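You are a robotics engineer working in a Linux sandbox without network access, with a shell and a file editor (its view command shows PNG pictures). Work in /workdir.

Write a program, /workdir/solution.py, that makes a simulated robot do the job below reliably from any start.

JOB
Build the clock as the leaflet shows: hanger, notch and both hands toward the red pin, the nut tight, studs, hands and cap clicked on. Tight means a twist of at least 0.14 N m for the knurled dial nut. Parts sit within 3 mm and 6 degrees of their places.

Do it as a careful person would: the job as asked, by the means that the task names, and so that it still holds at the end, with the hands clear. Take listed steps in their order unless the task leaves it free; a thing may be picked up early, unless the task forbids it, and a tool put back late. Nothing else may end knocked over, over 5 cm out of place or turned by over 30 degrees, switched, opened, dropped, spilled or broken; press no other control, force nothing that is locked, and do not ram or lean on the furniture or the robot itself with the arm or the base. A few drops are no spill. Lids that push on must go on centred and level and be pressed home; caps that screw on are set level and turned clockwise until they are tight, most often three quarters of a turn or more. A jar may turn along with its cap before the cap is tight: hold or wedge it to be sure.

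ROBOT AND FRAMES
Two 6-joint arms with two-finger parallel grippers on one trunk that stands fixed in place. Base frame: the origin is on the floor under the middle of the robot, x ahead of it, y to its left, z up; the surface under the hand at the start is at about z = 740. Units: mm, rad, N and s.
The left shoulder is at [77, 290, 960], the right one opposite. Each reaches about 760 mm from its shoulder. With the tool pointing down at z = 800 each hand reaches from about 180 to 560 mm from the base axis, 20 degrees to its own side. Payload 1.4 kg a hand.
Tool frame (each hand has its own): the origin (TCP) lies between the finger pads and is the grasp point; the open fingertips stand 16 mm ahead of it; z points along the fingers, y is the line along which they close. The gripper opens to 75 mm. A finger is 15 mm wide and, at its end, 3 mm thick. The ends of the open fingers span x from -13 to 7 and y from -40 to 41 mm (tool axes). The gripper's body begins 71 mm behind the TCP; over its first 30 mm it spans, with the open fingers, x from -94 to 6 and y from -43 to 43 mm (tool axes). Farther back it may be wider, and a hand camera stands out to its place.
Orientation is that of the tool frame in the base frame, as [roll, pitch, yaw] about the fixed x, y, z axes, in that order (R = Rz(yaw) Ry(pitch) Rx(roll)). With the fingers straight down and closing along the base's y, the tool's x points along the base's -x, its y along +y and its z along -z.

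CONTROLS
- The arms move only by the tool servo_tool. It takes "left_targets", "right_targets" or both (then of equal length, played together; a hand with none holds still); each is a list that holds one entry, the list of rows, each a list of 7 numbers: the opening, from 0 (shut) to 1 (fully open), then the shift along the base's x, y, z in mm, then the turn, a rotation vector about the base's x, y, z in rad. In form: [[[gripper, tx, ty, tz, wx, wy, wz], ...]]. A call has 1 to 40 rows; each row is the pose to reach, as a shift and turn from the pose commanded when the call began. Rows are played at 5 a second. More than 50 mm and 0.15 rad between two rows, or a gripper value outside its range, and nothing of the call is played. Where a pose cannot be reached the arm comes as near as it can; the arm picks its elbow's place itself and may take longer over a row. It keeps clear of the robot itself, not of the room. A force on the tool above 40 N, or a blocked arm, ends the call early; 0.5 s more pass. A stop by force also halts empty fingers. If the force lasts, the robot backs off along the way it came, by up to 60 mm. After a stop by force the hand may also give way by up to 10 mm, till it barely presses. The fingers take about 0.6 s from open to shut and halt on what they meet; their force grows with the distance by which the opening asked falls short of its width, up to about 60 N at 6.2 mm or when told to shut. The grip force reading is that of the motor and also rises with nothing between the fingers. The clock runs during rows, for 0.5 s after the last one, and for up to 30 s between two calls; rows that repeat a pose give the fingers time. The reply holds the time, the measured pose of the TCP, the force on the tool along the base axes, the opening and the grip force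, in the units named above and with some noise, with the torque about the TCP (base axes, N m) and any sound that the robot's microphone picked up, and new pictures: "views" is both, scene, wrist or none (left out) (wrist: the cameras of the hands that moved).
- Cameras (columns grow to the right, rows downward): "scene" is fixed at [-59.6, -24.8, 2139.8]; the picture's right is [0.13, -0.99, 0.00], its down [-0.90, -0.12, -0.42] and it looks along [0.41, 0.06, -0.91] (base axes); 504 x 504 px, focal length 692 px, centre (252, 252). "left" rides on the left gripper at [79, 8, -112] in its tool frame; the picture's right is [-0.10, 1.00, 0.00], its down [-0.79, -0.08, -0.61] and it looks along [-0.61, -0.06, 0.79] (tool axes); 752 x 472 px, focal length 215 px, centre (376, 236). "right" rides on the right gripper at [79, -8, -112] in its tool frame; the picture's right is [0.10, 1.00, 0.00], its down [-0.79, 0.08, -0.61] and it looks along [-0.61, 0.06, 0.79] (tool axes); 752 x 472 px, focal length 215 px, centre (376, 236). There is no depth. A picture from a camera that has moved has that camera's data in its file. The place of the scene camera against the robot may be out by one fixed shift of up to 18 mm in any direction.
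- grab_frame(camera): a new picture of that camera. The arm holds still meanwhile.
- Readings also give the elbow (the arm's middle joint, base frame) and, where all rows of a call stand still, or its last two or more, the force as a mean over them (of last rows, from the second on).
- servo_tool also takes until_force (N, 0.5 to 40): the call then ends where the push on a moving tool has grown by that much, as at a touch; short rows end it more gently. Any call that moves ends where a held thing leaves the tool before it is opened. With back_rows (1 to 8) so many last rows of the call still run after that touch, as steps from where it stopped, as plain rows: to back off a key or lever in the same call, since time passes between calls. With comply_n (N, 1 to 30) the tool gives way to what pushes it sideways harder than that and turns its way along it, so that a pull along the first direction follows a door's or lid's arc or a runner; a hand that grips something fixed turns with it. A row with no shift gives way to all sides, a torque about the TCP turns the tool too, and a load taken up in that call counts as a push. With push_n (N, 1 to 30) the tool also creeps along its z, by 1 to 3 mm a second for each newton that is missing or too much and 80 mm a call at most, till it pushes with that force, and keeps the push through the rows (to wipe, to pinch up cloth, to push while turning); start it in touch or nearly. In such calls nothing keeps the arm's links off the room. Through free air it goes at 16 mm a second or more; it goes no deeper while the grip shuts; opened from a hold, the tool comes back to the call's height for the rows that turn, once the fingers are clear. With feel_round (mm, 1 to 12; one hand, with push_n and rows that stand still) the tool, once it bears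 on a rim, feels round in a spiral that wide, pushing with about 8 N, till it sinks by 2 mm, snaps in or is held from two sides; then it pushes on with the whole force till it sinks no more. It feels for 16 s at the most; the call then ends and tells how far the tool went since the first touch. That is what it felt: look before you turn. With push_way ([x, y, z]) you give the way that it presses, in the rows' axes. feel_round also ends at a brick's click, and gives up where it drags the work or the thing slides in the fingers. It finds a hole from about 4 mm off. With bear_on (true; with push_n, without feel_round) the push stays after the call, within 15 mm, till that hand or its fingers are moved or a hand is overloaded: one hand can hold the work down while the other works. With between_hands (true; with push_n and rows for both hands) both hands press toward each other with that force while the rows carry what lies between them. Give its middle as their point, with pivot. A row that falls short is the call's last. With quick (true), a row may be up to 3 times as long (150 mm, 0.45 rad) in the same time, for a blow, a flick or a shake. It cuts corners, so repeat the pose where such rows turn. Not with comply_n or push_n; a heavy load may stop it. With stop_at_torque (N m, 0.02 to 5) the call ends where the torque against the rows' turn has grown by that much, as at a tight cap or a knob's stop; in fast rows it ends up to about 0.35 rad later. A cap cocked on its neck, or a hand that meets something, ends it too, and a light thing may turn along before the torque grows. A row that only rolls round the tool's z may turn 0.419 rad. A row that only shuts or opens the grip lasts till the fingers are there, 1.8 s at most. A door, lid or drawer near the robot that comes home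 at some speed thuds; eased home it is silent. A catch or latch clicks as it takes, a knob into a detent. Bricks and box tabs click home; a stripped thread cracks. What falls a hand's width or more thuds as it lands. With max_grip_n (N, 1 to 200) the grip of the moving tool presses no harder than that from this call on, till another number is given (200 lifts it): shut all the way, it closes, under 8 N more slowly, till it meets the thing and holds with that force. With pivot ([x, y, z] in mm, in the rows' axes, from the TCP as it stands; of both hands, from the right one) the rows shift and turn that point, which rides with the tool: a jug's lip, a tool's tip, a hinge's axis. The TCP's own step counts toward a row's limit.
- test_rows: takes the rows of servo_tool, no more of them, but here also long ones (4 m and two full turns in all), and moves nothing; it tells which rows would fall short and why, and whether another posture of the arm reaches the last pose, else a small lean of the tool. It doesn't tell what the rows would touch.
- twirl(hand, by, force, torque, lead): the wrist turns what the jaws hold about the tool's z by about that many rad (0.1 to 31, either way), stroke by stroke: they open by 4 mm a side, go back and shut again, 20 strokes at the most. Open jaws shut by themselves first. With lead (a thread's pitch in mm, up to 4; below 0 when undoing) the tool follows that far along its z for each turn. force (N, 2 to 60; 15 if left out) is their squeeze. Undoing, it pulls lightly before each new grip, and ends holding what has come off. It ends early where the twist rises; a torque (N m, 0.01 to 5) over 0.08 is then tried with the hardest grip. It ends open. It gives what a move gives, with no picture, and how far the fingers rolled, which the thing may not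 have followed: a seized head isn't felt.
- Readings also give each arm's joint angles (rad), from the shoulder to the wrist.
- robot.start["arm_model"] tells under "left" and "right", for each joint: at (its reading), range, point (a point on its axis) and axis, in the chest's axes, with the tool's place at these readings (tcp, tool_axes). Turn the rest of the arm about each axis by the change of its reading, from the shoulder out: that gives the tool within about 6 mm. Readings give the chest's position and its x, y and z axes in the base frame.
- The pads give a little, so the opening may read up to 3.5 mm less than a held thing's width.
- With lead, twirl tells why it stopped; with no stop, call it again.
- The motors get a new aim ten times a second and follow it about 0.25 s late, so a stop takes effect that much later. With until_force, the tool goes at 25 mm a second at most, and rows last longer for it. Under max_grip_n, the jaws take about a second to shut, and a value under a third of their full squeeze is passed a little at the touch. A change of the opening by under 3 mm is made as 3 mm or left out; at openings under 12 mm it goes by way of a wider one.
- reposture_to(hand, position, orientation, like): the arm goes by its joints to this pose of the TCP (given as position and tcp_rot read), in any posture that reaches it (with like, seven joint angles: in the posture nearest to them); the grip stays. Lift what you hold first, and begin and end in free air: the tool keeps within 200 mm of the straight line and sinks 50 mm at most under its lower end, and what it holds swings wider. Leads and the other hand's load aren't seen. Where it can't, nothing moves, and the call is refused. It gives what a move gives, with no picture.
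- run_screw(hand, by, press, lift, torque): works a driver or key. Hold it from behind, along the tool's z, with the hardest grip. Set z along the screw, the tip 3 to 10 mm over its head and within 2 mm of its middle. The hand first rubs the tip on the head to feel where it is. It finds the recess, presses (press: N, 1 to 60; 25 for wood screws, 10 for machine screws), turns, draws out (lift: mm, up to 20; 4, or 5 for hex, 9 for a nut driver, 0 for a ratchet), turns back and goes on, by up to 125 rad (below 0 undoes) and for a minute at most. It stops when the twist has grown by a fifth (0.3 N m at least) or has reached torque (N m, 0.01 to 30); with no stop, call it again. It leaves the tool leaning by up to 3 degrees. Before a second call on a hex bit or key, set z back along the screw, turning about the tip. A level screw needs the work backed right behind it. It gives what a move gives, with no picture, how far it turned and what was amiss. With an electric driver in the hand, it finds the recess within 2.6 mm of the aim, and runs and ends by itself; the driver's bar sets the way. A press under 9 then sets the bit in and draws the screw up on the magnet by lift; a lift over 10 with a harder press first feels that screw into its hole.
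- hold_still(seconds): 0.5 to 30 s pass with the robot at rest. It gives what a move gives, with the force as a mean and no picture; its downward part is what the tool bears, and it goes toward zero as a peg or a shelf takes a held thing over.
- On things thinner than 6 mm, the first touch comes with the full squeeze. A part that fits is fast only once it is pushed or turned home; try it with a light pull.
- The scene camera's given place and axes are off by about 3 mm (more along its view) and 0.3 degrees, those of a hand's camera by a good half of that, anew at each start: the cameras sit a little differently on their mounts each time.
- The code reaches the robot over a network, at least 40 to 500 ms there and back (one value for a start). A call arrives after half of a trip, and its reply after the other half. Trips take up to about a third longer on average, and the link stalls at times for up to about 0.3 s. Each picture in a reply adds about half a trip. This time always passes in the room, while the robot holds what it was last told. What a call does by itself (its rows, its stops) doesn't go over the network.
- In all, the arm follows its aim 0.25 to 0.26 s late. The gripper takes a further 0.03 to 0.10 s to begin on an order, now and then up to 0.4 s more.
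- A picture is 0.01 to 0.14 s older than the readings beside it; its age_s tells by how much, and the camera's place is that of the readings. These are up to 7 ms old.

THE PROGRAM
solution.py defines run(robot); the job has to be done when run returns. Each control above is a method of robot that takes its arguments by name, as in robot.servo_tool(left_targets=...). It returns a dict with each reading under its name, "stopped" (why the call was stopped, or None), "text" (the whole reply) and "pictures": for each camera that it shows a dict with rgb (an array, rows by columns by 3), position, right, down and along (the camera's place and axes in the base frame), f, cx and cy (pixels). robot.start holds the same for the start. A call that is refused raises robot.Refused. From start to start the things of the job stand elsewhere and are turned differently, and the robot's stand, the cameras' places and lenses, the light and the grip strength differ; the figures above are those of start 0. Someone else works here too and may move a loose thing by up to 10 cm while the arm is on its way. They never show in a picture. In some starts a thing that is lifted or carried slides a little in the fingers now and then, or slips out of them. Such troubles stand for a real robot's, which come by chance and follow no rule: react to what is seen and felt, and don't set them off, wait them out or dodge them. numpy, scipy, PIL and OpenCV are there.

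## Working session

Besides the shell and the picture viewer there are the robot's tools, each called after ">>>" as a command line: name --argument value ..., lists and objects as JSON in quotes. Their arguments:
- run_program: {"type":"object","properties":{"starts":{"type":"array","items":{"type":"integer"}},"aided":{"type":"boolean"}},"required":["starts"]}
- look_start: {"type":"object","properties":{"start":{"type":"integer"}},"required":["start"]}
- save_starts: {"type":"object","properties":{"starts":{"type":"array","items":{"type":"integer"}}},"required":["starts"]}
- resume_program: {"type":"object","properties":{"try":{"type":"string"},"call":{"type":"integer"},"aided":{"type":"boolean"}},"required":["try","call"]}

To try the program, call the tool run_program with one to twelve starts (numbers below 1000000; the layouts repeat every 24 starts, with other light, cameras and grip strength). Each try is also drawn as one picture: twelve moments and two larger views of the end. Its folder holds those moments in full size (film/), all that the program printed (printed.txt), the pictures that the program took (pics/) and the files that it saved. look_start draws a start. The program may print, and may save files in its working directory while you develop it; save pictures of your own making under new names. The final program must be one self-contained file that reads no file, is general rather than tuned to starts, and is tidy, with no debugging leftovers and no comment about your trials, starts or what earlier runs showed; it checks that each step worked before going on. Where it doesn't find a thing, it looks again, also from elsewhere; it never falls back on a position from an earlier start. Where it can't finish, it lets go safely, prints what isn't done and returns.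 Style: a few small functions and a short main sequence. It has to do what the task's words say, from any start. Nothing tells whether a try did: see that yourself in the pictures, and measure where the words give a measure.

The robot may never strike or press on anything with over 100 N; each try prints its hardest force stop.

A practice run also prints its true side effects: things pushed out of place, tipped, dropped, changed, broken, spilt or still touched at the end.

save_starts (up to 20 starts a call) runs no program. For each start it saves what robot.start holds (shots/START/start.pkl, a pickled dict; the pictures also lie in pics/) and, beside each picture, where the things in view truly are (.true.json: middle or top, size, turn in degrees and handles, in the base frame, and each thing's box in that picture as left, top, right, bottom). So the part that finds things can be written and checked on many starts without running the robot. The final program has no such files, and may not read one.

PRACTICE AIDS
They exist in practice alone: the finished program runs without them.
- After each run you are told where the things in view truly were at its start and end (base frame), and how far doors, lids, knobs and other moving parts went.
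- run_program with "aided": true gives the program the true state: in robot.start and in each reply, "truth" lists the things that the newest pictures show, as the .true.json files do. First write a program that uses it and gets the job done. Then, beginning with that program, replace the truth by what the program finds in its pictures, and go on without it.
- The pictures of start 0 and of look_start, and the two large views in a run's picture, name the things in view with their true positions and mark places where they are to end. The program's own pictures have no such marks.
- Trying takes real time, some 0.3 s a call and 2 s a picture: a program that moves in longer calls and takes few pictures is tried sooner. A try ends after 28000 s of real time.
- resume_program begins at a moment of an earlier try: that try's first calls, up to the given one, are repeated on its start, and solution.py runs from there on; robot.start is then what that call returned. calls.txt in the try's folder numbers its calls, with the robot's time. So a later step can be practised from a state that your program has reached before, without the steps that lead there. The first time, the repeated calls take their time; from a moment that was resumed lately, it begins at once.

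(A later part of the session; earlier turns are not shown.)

```bash
cd /workdir; cat src/g_bench.py src/h_handling.py; echo ------; cat w/i_draft.txt
```

```text
# ------------------------------------------------------------------- the bench

PARTS = ("movement", "minute hand", "hour hand", "rubber washer", "nut", "brass washer", "cap") + ("stud",) * 4
CUP_TOP = TABLE + 52

# Poses to look from: bearing, distance from the arm's root, height, heading off the bearing, tilt
# and roll. They are given for the left arm and mirrored for the right one.
PARK = (50, 300, 970, 0, 0, 0)
LOOKS = ((45, 330, 960, 0, 5, 0), (30, 450, 920, -10, 20, 30), (20, 320, 940, -25, 30, -10),
         (0, 485, 900, 15, 13, -15), (-5, 540, 890, -10, 42, 50), (-10, 400, 875, 50, 30, -5),
         (-10, 300, 875, 0, -12, -50), (-20, 460, 965, 0, 22, 10), (-30, 455, 880, 75, 5, 15),
         (-35, 520, 875, -70, 30, 15), (-38, 520, 875, 0, 18, -15), (-45, 400, 875, 25, 40, -45),
         (-55, 340, 890, 15, 0, 55), (-58, 440, 960, -15, 15, 0))


def outlook(arm, look):
    bearing, distance, height, heading, tilt, roll = look
    spot = place(arm.root @ about(Z, arm.side * bearing) @ frame(distance * X))
    return frame((*spot[:2], height)) @ attitude(arm.side * (bearing + heading), tilt, arm.side * roll)


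class Bench:
    """The arms and what they know of the things before them."""

    def __init__(self, robot):
        self.robot, self.arms = robot, [Arm(robot, "left"), Arm(robot, "right")]
        self.jig, self.dial, self.cup, self.rack, self.rail = (
            Thing(name) for name in ("jig", "dial", "cup", "rack", "rail"))
        self.loose, self.built = [Thing(name) for name in PARTS], []
        self.leaflet = np.zeros(MAP_SIZE, bool)

    def things(self, *but):
        every = [self.jig, self.dial, self.cup, self.rack, self.rail] + self.loose + self.built
        return [thing for thing in every if thing.pose is not None and thing not in but]

    def tops(self, things):
        return np.maximum(relief(things + [TRUNK]), np.float32(np.where(self.leaflet, 2000, TABLE - 4)))

    def other(self, arm):
        return self.arms[arm is self.arms[0]]

    def park(self, arm):
        if not arm.parked:
            arm.rise()
            arm.hold, arm.gap = np.eye(4), 40
            arm.travel(outlook(arm, PARK))
            arm.parked = True

    def picture(self, arm):
        return View(arm, self.robot.grab_frame(camera=arm.name)["pictures"][arm.name])

    def look(self, arm):
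        return self.picture(arm).blank_gripper()

    def picture_from(self, arm, tool, gap):
        self.park(self.other(arm))
        arm.rise()
        arm.hold, arm.gap = np.eye(4), gap
        arm.travel(tool)
        return self.picture(arm)

    def survey(self):
        """Looks the table over with both hands, calibrates the arms and finds the things."""
        views = []
        for arm in self.arms:
            View(arm, self.robot.start["pictures"][arm.name])
            own = [self.picture_from(arm, outlook(arm, look), 30 if k % 5 == 2 else 75)
                   for k, look in enumerate(LOOKS)]
            calibrate_mount(arm, own)
            views += [view.blank_gripper() for view in own]
        calibrate_roughly(self.arms, views)
        for _ in range(2):
            for thing in self.things():
                thing.pose = None
            for thing in [self.jig, self.dial, self.rack, self.rail] + self.loose:
                if self.find(thing, views, .35) and thing is self.jig:
                    self.leaflet = leaflet_map(views, self.jig)
            calibrate_finely(self.arms, views, self.things())
        for thing in (self.jig, self.dial):
            if thing.pose is None:
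                self.search(thing)
        self.cup.pose = raised(self.dial.pose, TABLE - CUP_TOP)

    def find(self, thing, views, least):
        others = [other for other in self.things(thing, self.dial)
                  if (thing.name, other.name) != ("stud", "nut")]
        rest = CUP_TOP if thing is self.dial else TABLE
        return find(thing, views, self.leaflet | footprint(others), rest, least)

    def search(self, thing):
        """Looks for a thing from one place after another, beginning where it was last."""
        tour = [(arm, outlook(arm, look)) for arm in self.arms for look in LOOKS]
        tour.sort(key=lambda stop: norm(place(stop[1] @ frame(60 * Z))[:2] - thing.last_seen[:2]))
        views = []
        for arm, tool in tour:
            views.append(self.picture_from(arm, tool, 60).blank_gripper())
            if self.find(thing, views, max(.62 - .03 * len(views), .35)):
                return
        raise Trouble(f"the {thing.name} can't be found")

    def is_still_there(self, thing, view):
        """Sets a loose thing's pose anew from a close view; tells whether it is as it was."""
        before, spot = thing.pose, thing.pose[:3, 3] * (1, 1, 0) + TABLE * Z
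        match, pose = locate(thing, [view], spot, [(frame(-spot) @ before)[None]] + stances(thing), 4)
        thing.last_seen = spot
        if match < .4:
            self.find(thing, [view], .55)
            return False
        thing.pose = pose
        return norm(thing.corners() - thing.corners(before), axis=1).max() < 4


# -------------------------------------------------------------------- handling

class Moved(Trouble):
    """A thing isn't as it was when its move was planned."""


def pick(bench, arm, thing, grasp):
    """Takes a part off the table, after a last look at it."""
    width, height, squeeze = GRIPS[thing.name]
    bench.park(bench.other(arm))
    arm.rise()
    arm.hold, arm.gap = inv(grasp), width + ROOM
    arm.travel(raised(thing.pose, 30))
    if not bench.is_still_there(thing, bench.look(arm)):
        raise Moved(f"the {thing.name} has moved")
    arm.move(*arm.posture(raised(thing.pose, np.array([20, 7]))), step=8)
    if arm.sink(raised(thing.pose, -3 * (height < 3))) > 5:
        raise Trouble(f"the fingers don't get down to the {thing.name}")
    arm.set_gap(0, squeeze)
    if not -5.5 < arm.opening - width < 6:
        arm.set_gap(width + ROOM)
        raise Trouble(f"the fingers missed the {thing.name}")
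    arm.hold = inv(arm.tool) @ thing.pose
    arm.hold = frame(-place(arm.hold @ frame(height * Z)) * Y) @ arm.hold
    arm.load, arm.taken = thing, (arm.held, arm.hold, arm.opening)


def bring(arm, pose):
    """Carries the load to a pose and makes sure that it is still there."""
    arm.travel(pose)
    if arm.opening < arm.taken[2] / 2:
        raise Trouble(f"the {arm.load.name} has slipped out")


def let_go(arm, pose):
    """Opens the fingers on the load, which stays in that pose."""
    arm.set_gap(GRIPS[arm.load.name][0] + ROOM)
    arm.load.pose, arm.load = pose, None


def put_down(arm, pose):
    bring(arm, raised(pose, 14))
    arm.sink(raised(pose, -4), give=3)
    let_go(arm, frame((place(arm.held) - place(pose)) * (1, 1, 0)) @ pose)


def recover(bench):
    """Puts back what the arms hold, notes what they have lost, and raises them."""
    for arm in bench.arms:
        if arm.load is not None and arm.opening < arm.taken[2] / 2:
            arm.load.last_seen, arm.load.pose, arm.load = place(arm.held), None, None
            arm.droop = np.zeros(6)
        arm.rise()
    for arm in bench.arms:
        if arm.load is not None:
            bench.park(bench.other(arm))
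            pose, arm.hold, _ = arm.taken
            put_down(arm, pose)
            arm.rise()


def set_aside(bench, thing, tops_later):
    """Moves a part, or else a neighbour that is in its way, to a free spot; tells if it could."""
    around = sorted((norm(place(other.pose) - place(thing.pose)), k)
                    for k, other in enumerate(bench.loose) if other.pose is not None)
    for part in [bench.loose[k] for distance, k in around if distance < 50]:
        tops = bench.tops(bench.things(part))
        move = move_aside(bench.arms, part, tops, np.maximum(tops, tops_later))
        if move:
            arm, grasp, spot, _ = move
            pick(bench, arm, part, grasp)
            put_down(arm, spot)
            return True
    return False


def fetch(bench, thing, seats):
    """Takes a part so that it can go to one of its seats; gives the arm and that seat."""
    for _ in range(12):
        if thing.pose is None:
            bench.search(thing)
        tops = bench.tops(bench.things(thing))
        move = next_move(bench.arms, thing, seats, tops)
        try:
            if move:
                arm, grasp, target, is_seat = move
                pick(bench, arm, thing, grasp)
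                if is_seat:
                    return arm, target
                put_down(arm, target)
            elif not set_aside(bench, thing, tops):
                break
        except Moved:
            continue
    raise Trouble(f"there is no way to take the {thing.name}")


def as_seen(thing, view):
    """A fixed thing's pose as one view has it, which goes best with that posture of the arm."""
    seen = Thing(thing.name, thing.pose)
    return seen.pose if fit(seen, [view], (3, 3, 1, 0, 0, .02)) > .3 else thing.pose


def line_up(bench, arm, base, seat, entry):
    """Brings the load over its seat on a base; sees how it sits in the fingers, and gives the
    seat as it is seen from there."""
    bring(arm, raised(seat, entry + 14))
    view, load = bench.look(arm), Thing(arm.load.name, arm.held)
    if fit(load, [view], (2, 2, 2, 0, 0, .1)) > .35:
        if norm(place(load.pose) - place(arm.held)) > 3:
            raise Trouble(f"the {load.name} has slid in the fingers")
        arm.hold = inv(arm.tool) @ load.pose
    view.labels[view.cover(load.pieces, load.pose, 5)] = UNSEEN
    return as_seen(base, view) @ inv(base.pose) @ seat


def landings(arm, seat, entry, capture):
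    """Lowers the load onto its seat time after time, each time where the hole most likely is;
    yields the height at which it is held up."""
    offsets = np.moveaxis(np.indices((41, 41)), 0, -1) / 4 - 5
    chance = np.exp(-norm(offsets, axis=-1) ** 2 / 6)
    steer = np.zeros((6, 2))
    steer[3:5] = inv(jacobian(arm.q, place(arm.hold))[3:5, :2].T)
    wanted, shift, level = np.zeros(2), np.zeros(2), entry
    arm.move(arm.posture(raised(seat, entry + 10)), step=5)
    for _ in range(24):
        arm.move(arm.posture(raised(seat, level + 5)) + steer @ shift, step=3)
        level = arm.sink(seat, steer @ shift)
        landed = (place(arm.held) - place(seat))[:2]
        yield level
        arm.move(arm.posture(raised(seat, level + 8)) + steer @ shift, step=5, rest=0)
        chance *= 1 - .8 * np.exp(-(norm(offsets - landed, axis=-1) / capture) ** 4)
        best = offsets.reshape(-1, 2)[cv2.GaussianBlur(chance, (0, 0), 2.5).argmax()]
        shift, wanted = np.clip(shift + best - wanted + (wanted - landed) / 2, -8, 8), best
    raise Trouble(f"the {arm.load.name} doesn't find its seat")


def slide_on(arm, seat, entry, deep):
    """Threads the load on the shaft till it is no more than deep above its seat."""
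    next(level for level in landings(arm, seat, entry, 1) if level < deep)


def snap_on(arm, seat, entry, capture):
    """Finds the load's hole or pin and pushes it home, till it is heard to snap."""
    deep = 4
    for level in landings(arm, raised(seat, -4), entry + 4, capture):
        if level - 4 < deep:
            q, aim, snapped = arm.q, arm.aim, "snap" in arm.heard
            for force in (20, 26):
                if not snapped:
                    arm.press(force, q)
                    snapped = "snap" in arm.heard
            arm.glide(q if snapped else aim, step=10)
            if snapped:
                return
            deep = level - 4 - 1.3
------


# ------------------------------------------------------------------- the steps

SHAFT_TOP = TABLE + 88.5
# The height of each part's underside over the dial's, and how near it must come to go on.
SEATS = {"brass washer": (6, 1), "nut": (7.5, 1), "stud": (1, 1.3), "hour hand": (19, 1),
         "minute hand": (27, .8), "cap": (35.5, 1)}


def part_named(bench, name):
    """A loose part of that kind; one that has been found, if there is one."""
    return min((part for part in bench.loose if part.name == name), key=lambda part: part.pose is None)


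def built_in(bench, arm, seat):
    part = arm.load
    let_go(arm, seat)
    bench.loose.remove(part)
    bench.built.append(part)


def clear_round_jig(bench):
    """Moves the parts that lie on others, or couldn't be taken once the dial is on the jig."""
    later = Thing("dial", raised(bench.jig.pose, 49))
    for part in [part for part in bench.loose if part.pose is not None] * 2:
        tops = bench.tops(bench.things(part, bench.dial) + [later])
        if part.pose is not None and (part.corners()[:, 2].min() > TABLE + 4
                                      or not move_aside(bench.arms, part, tops, tops)):
            set_aside(bench, part, tops)


def seat_movement(bench):
    """Sets the movement into its pocket, one corner first."""
    movement, seat = part_named(bench, "movement"), raised(bench.jig.pose, 30)
    arm, _ = fetch(bench, movement, seat[None])
    seat = line_up(bench, arm, bench.jig, seat, 12)
    corner = np.sign(place(inv(seat) @ arm.root)) * (1, 1, 0)
    for twist in (0, 1.2, -1.2, 2.4, -2.4):
        for shift, height, lean in ((-2.5, 14, 7), (-2.5, 0, 7), (3.5, 0, 7), (3.5, -1, 3), (3.5, -4, 0), (0, -4, 0)):
            tipped = about(np.cross(Z, corner) / norm(corner), lean)
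            arm.move(arm.posture(seat @ about(Z, twist) @ frame((28 + shift) * corner + height * Z)
                                 @ tipped @ frame(-28 * corner)), step=2.5)
        if arm.held[2, 3] < seat[2, 3] + 2.5:
            return built_in(bench, arm, raised(bench.jig.pose, 30))
        arm.move(arm.posture(raised(seat, 20)), step=6)
    raise Trouble("the movement doesn't go into its pocket")


def put_on_rubber_washer(bench):
    seat = raised(bench.jig.pose, 50)
    arm, seat = fetch(bench, part_named(bench, "rubber washer"), seat @ TURNS)
    entry = SHAFT_TOP - seat[2, 3]
    slide_on(arm, line_up(bench, arm, bench.jig, seat, entry), entry, 12)
    built_in(bench, arm, raised(seat, -4))


def dial_grasp(bench, seat):
    """The arm, the tool's pose that takes the dial's rim from above, and the level hold after."""
    flat, pitched = (attitude(np.arange(0, 360, 3), 90 - pitch, 90) for pitch in (0, 27))
    rims = -69 * flat[:, :3, 2]
    holds = inv(aimed(rims + 3 * Z, flat, 16 * Z))
    tools = bench.dial.pose @ aimed(rims - 1.5 * Z, pitched, 16 * Z)
    spare = [np.minimum(arm.solve(tools)[1], arm.solve(raised(seat, 9) @ inv(holds))[1]) for arm in bench.arms]
    arm, best = np.unravel_index(np.argmax(spare), np.shape(spare))
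    return bench.arms[arm], tools[best], holds[best]


def take_dial(bench, arm, tool, hold):
    bench.park(bench.other(arm))
    arm.rise()
    arm.hold, arm.gap = np.eye(4), 33
    arm.travel(tool @ frame(-40 * Z))
    arm.move(*arm.posture(tool @ frame(np.outer((-25, -10, 0), Z))), step=6)
    arm.set_gap(0, 15)
    arm.move(*arm.posture(raised(tool, np.array([15, 40, 70, 120]))), step=6)
    arm.set_gap(0)
    arm.load, arm.taken, arm.hold = bench.dial, (tool, np.eye(4), 5.5), hold
    if arm.opening < 3:
        raise Trouble("the fingers missed the dial")


def mount_dial(bench):
    """One arm carries the dial to the shaft while the other one watches."""
    seat = raised(bench.jig.pose, 49)
    arm, tool, hold = dial_grasp(bench, seat)
    take_dial(bench, arm, tool, hold)
    watcher = bench.other(arm)
    watcher.hold, watcher.gap = np.eye(4), 0
    watcher.travel(frame(place(seat) + (-60, 130 * watcher.side, 160)) @ attitude(-15 * watcher.side, 20))
    view = bench.look(watcher)
    shaft = as_seen(bench.built[0], view)
    seat = frame(place(shaft) + 19 * Z) @ about(Z, yaw_of(as_seen(bench.jig, view)))
    goal = raised(seat, 9) @ about(hold[0, :3] * np.sign(hold[1, 2]), 0)
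    entry = SHAFT_TOP - goal[2, 3]
    bring(arm, raised(goal, entry + 45))
    for height in (25, 14):
        seen = Thing("dial", arm.held)
        if fit(seen, [bench.look(watcher)], (10, 10, 10, .1, .1, .1), (12, 8, 5, 3, 2)) < .35:
            raise Trouble("the dial isn't seen in the hand")
        arm.hold = inv(arm.tool) @ seen.pose
        for above in (height + 5, height):
            arm.droop = arm.aim - arm.lead - arm.q + arm.slack
            arm.move(arm.posture(raised(goal, entry + above)), step=4)
    slide_on(arm, goal, entry, 3.5)
    arm.set_gap(14)
    arm.load, arm.droop = None, np.zeros(6)
    away = raised(arm.tool, 4) @ frame(np.outer((-15, -30, -45), Z))
    arm.move(*raised(away, 0) and arm.solve(away)[0], step=5)
```

```bash
cd /workdir; cat w/base.py; cat w/p1.py
```

```text
import os;os.environ['OPENBLAS_NUM_THREADS']='1';os.environ['OMP_NUM_THREADS']='1'
import sys,pickle,json,glob,time
for f in sorted(glob.glob('/workdir/src/*.py')):exec(compile(open(f).read(),f,'exec'))
np.set_printoptions(precision=2,suppress=True,linewidth=200)
SURVEYS={int(p.split('start')[1].split('/')[0]):p for p in sorted(glob.glob('/workdir/runs/04[23]_*/survey.pkl'))}
def raw(s):
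    st,L=pickle.load(open(SURVEYS[s],'rb'))
    for l in L:l['rgb']=cv2.imdecode(l['pic']['rgb'],1)
    T={(t['name'],tuple(t['centre'])):t for o in [st]+L for t in o['truth']}
    return st,L,list(T.values())
def load(s):
    st,L,T=raw(s)
    class Rb:start=st
    A={h:Arm(Rb,h) for h in('left','right')};W=[]
    for h,a in A.items():
        View(a,{**st['pictures'][h],'rgb':cv2.imread(SURVEYS[s].replace('survey.pkl',f'pics/000_{h}.png'))[...,::-1].copy()})
    for l in L:
        a=A[l['h']];a.q,a.slack,a.opening=l['q'],l['slack'],l['op'];W.append(View(a,{**l['pic'],'rgb':l['rgb']}))
    return list(A.values()),W,T
PAL=np.full((1024,3),(90,60,90),'u1')
for k_,c_ in dict(table=(60,140,60),teal=(0,160,200),wood=(160,110,60),grey=(170,170,170),white=(255,255,255),black=(0,0,0),brass=(220,200,0),orange=(255,120,0),red=(255,0,0)).items():PAL[np.arange(1024)&LABEL[k_]>0]=c_
PAL[LABEL['grey']|LABEL['black']]=70;PAL[1]=(200,0,200)
def draw(v,things,box_=None,sc=3,lab=False,reach=2):
    im=PAL[v.labels] if lab else v.rgb
    x0,y0,x1,y1=box_ or (0,0,752,472);im=cv2.copyMakeBorder(im,200,200,200,200,0)[y0+200:y1+200,x0+200:x1+200]
    im=cv2.resize(im,None,fx=sc,fy=sc,interpolation=cv2.INTER_NEAREST if lab else cv2.INTER_CUBIC)
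    P=lambda p:tuple((((p-(x0,y0)+.5)*sc-.5)*8).clip(-1e5,1e5).astype(int).tolist())
    for t in things:
        for _,c in t.pieces:
            px=v.project(carry(t.pose,c));cv2.polylines(im,[np.array([P(p) for p in px[hull_of(px)]])],True,(255,0,255),1,cv2.LINE_AA,3)
        if reach:
          for p in edges(v,t,reach)[2]:
            if not np.isnan(p[0]):cv2.circle(im,P(p),12,(255,255,0),-1,cv2.LINE_AA,3)
    return im
def sheet(ims,cols,name='w/a.png'):
    h=max(i.shape[0] for i in ims);w=max(i.shape[1] for i in ims);M=np.zeros((h*-(-len(ims)//cols),w*cols,3),'u1')
    for k,i in enumerate(ims):M[k//cols*h:,k%cols*w:][:i.shape[0],:i.shape[1]]=i
    cv2.imwrite('/workdir/'+name,M[...,::-1])
def crop(v,t,n=160,**k):
    p=v.project(t.corners());c=(p.min(0)+p.max(0))/2;r=int(min(np.ptp(p,axis=0).max()/2+6,150));c=np.clip(c,(0,0),(751,471)).astype(int)
    return draw(v,[t],(c[0]-r,c[1]-r,c[0]+r,c[1]+r),n/2/r,**k)
def rough(s):
    A,W,T=load(s)
    for a in A:calibrate_mount(a,[v for v in W if v.arm is a])
    for v in W:v.blank_gripper()
    calibrate_roughly(A,W);return A,W,T
def calibrated(s):
    A,W,T=load(s);C,TH,G=pickle.load(open(f'/workdir/w/cal_{s}.pkl','rb'))
    for a,c in zip(A,C):a.mount,a.errors=c
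    for v in W:v.blank_gripper()
    return A,W,T,[Thing(n,p) for n,p in TH if p is not None],G
exec(open('/workdir/w/base.py').read())
def layout(i):
    s=pickle.load(open(f'/workdir/shots/{i}/start.pkl','rb'));T={}
    for c in ['scene','left','right']:
        for t in json.load(open(f'/workdir/shots/{i}/pics/000_{c}.true.json'))['things']:T[(t['name'],tuple(t['centre']))]=t
    class Rb:start=s
    A=[Arm(Rb,h) for h in('left','right')];P=[]
    for t in T.values():
        n=[k for k in ['movement','rubber washer','brass washer','stud','hour hand','minute hand','nut','cap','dial'] if k in t['name']][0]
        p=frame([*t['centre'][:2],max(740,t['foot_top_z'][0])])@about(Z,t['yaw']+90)@frame((-11 if 'move' in n else -19.5 if 'hour h' in n else -32.5 if 'minute' in n else 0,0,0))
        th=Thing(n,p)
        if n=='stud' and t['tilt']:th.pose=p@resting(th,50 if t['tilt']<60 else 90 if t['tilt']<100 else 180)
        P.append(th)
    D=[t for t in P if t.name=='dial'][0];P.remove(D);c=place(D.pose)
    J=Thing('jig',frame((c[0]-55,c[1]-235,740)));cup=Thing('cup',frame((c[0],c[1],740)))
    fx=np.full(MAP_SIZE,TABLE-4,np.float32);fx[CELLS[...,0]>J.pose[0,3]+208]=1200
    fx=np.maximum(fx,relief([Thing('rack',J.pose@frame((45,-240.7,0))),Thing('rail',J.pose@frame((-65.5,-190.5,0)))]))
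    return A,J,D,cup,P,fx
SEAT={'movement':30,'rubber washer':50,'brass washer':59,'nut':57,'stud':50,'hour hand':68,'minute hand':76,'cap':84.5}
if __name__=='__main__':
  for i in map(int,sys.argv[1:]) if sys.argv[1:] else range(24):
    A,J,D,cup,P,fx=layout(i);out=[];t0=time.time();D2=Thing('dial',raised(J.pose,49));holes=list(STUD_HOLES)
    for n in SEAT:
      for t in [t for t in P if t.name==n]:
        dial=D if n in('movement','rubber washer') else D2
        tops=np.maximum(fx,relief([TRUNK,J,cup,dial]+[u for u in P if u is not t]));txt='';p0=t.pose[:2,3].astype(int)
        G=raised(J.pose,SEAT[n])[None]
        if n=='stud':G=np.concatenate([G@frame(h) for h in holes])
        if n[-4:]!='hand' and n!='movement':G=(G[:,None]@TURNS).reshape(-1,4,4)
        for k in range(4):
            m=next_move(A,t,G,tops)
            if not m:
                m=move_aside(A,t,tops,tops);txt+='ROUGH '
            if not m:
                tops2=np.maximum(fx,relief([TRUNK,J,cup,D]+[u for u in P if u is not t and u.pose[2,3]<760]))
                m=move_aside(A,t,tops2,tops);txt+='EARLY '
            if not m:txt+='FAIL';t.pose=G[0];break
            a,g,to,done,c=m
            T0,T1=t.pose@g,to@g;f=lambda T:'%d/%d'%(wrapped(heading_of(T[:3,1])-90),np.degrees(np.arcsin(-T[2,0])))+(' R%d'%np.degrees(np.arcsin(T[2,1])) if abs(T[2,1])>.05 else '')
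            txt+=f'{a.name[0]}{c:.0f}:{f(T0)}>{f(T1)} ';t.pose=to
            if done:break
        if n=='stud':holes=[h for h in holes if norm(place(J.pose)[:2]+h[:2]-t.pose[:2,3])>5]
        if n=='brass washer':t.pose=raised(t.pose,-4)
        if 'EARLY' in txt or k or c>6:out.append(n[:3]+str(p0)+' '+txt)
    print(i,'%.0fs'%(time.time()-t0),'| '.join(out))
```

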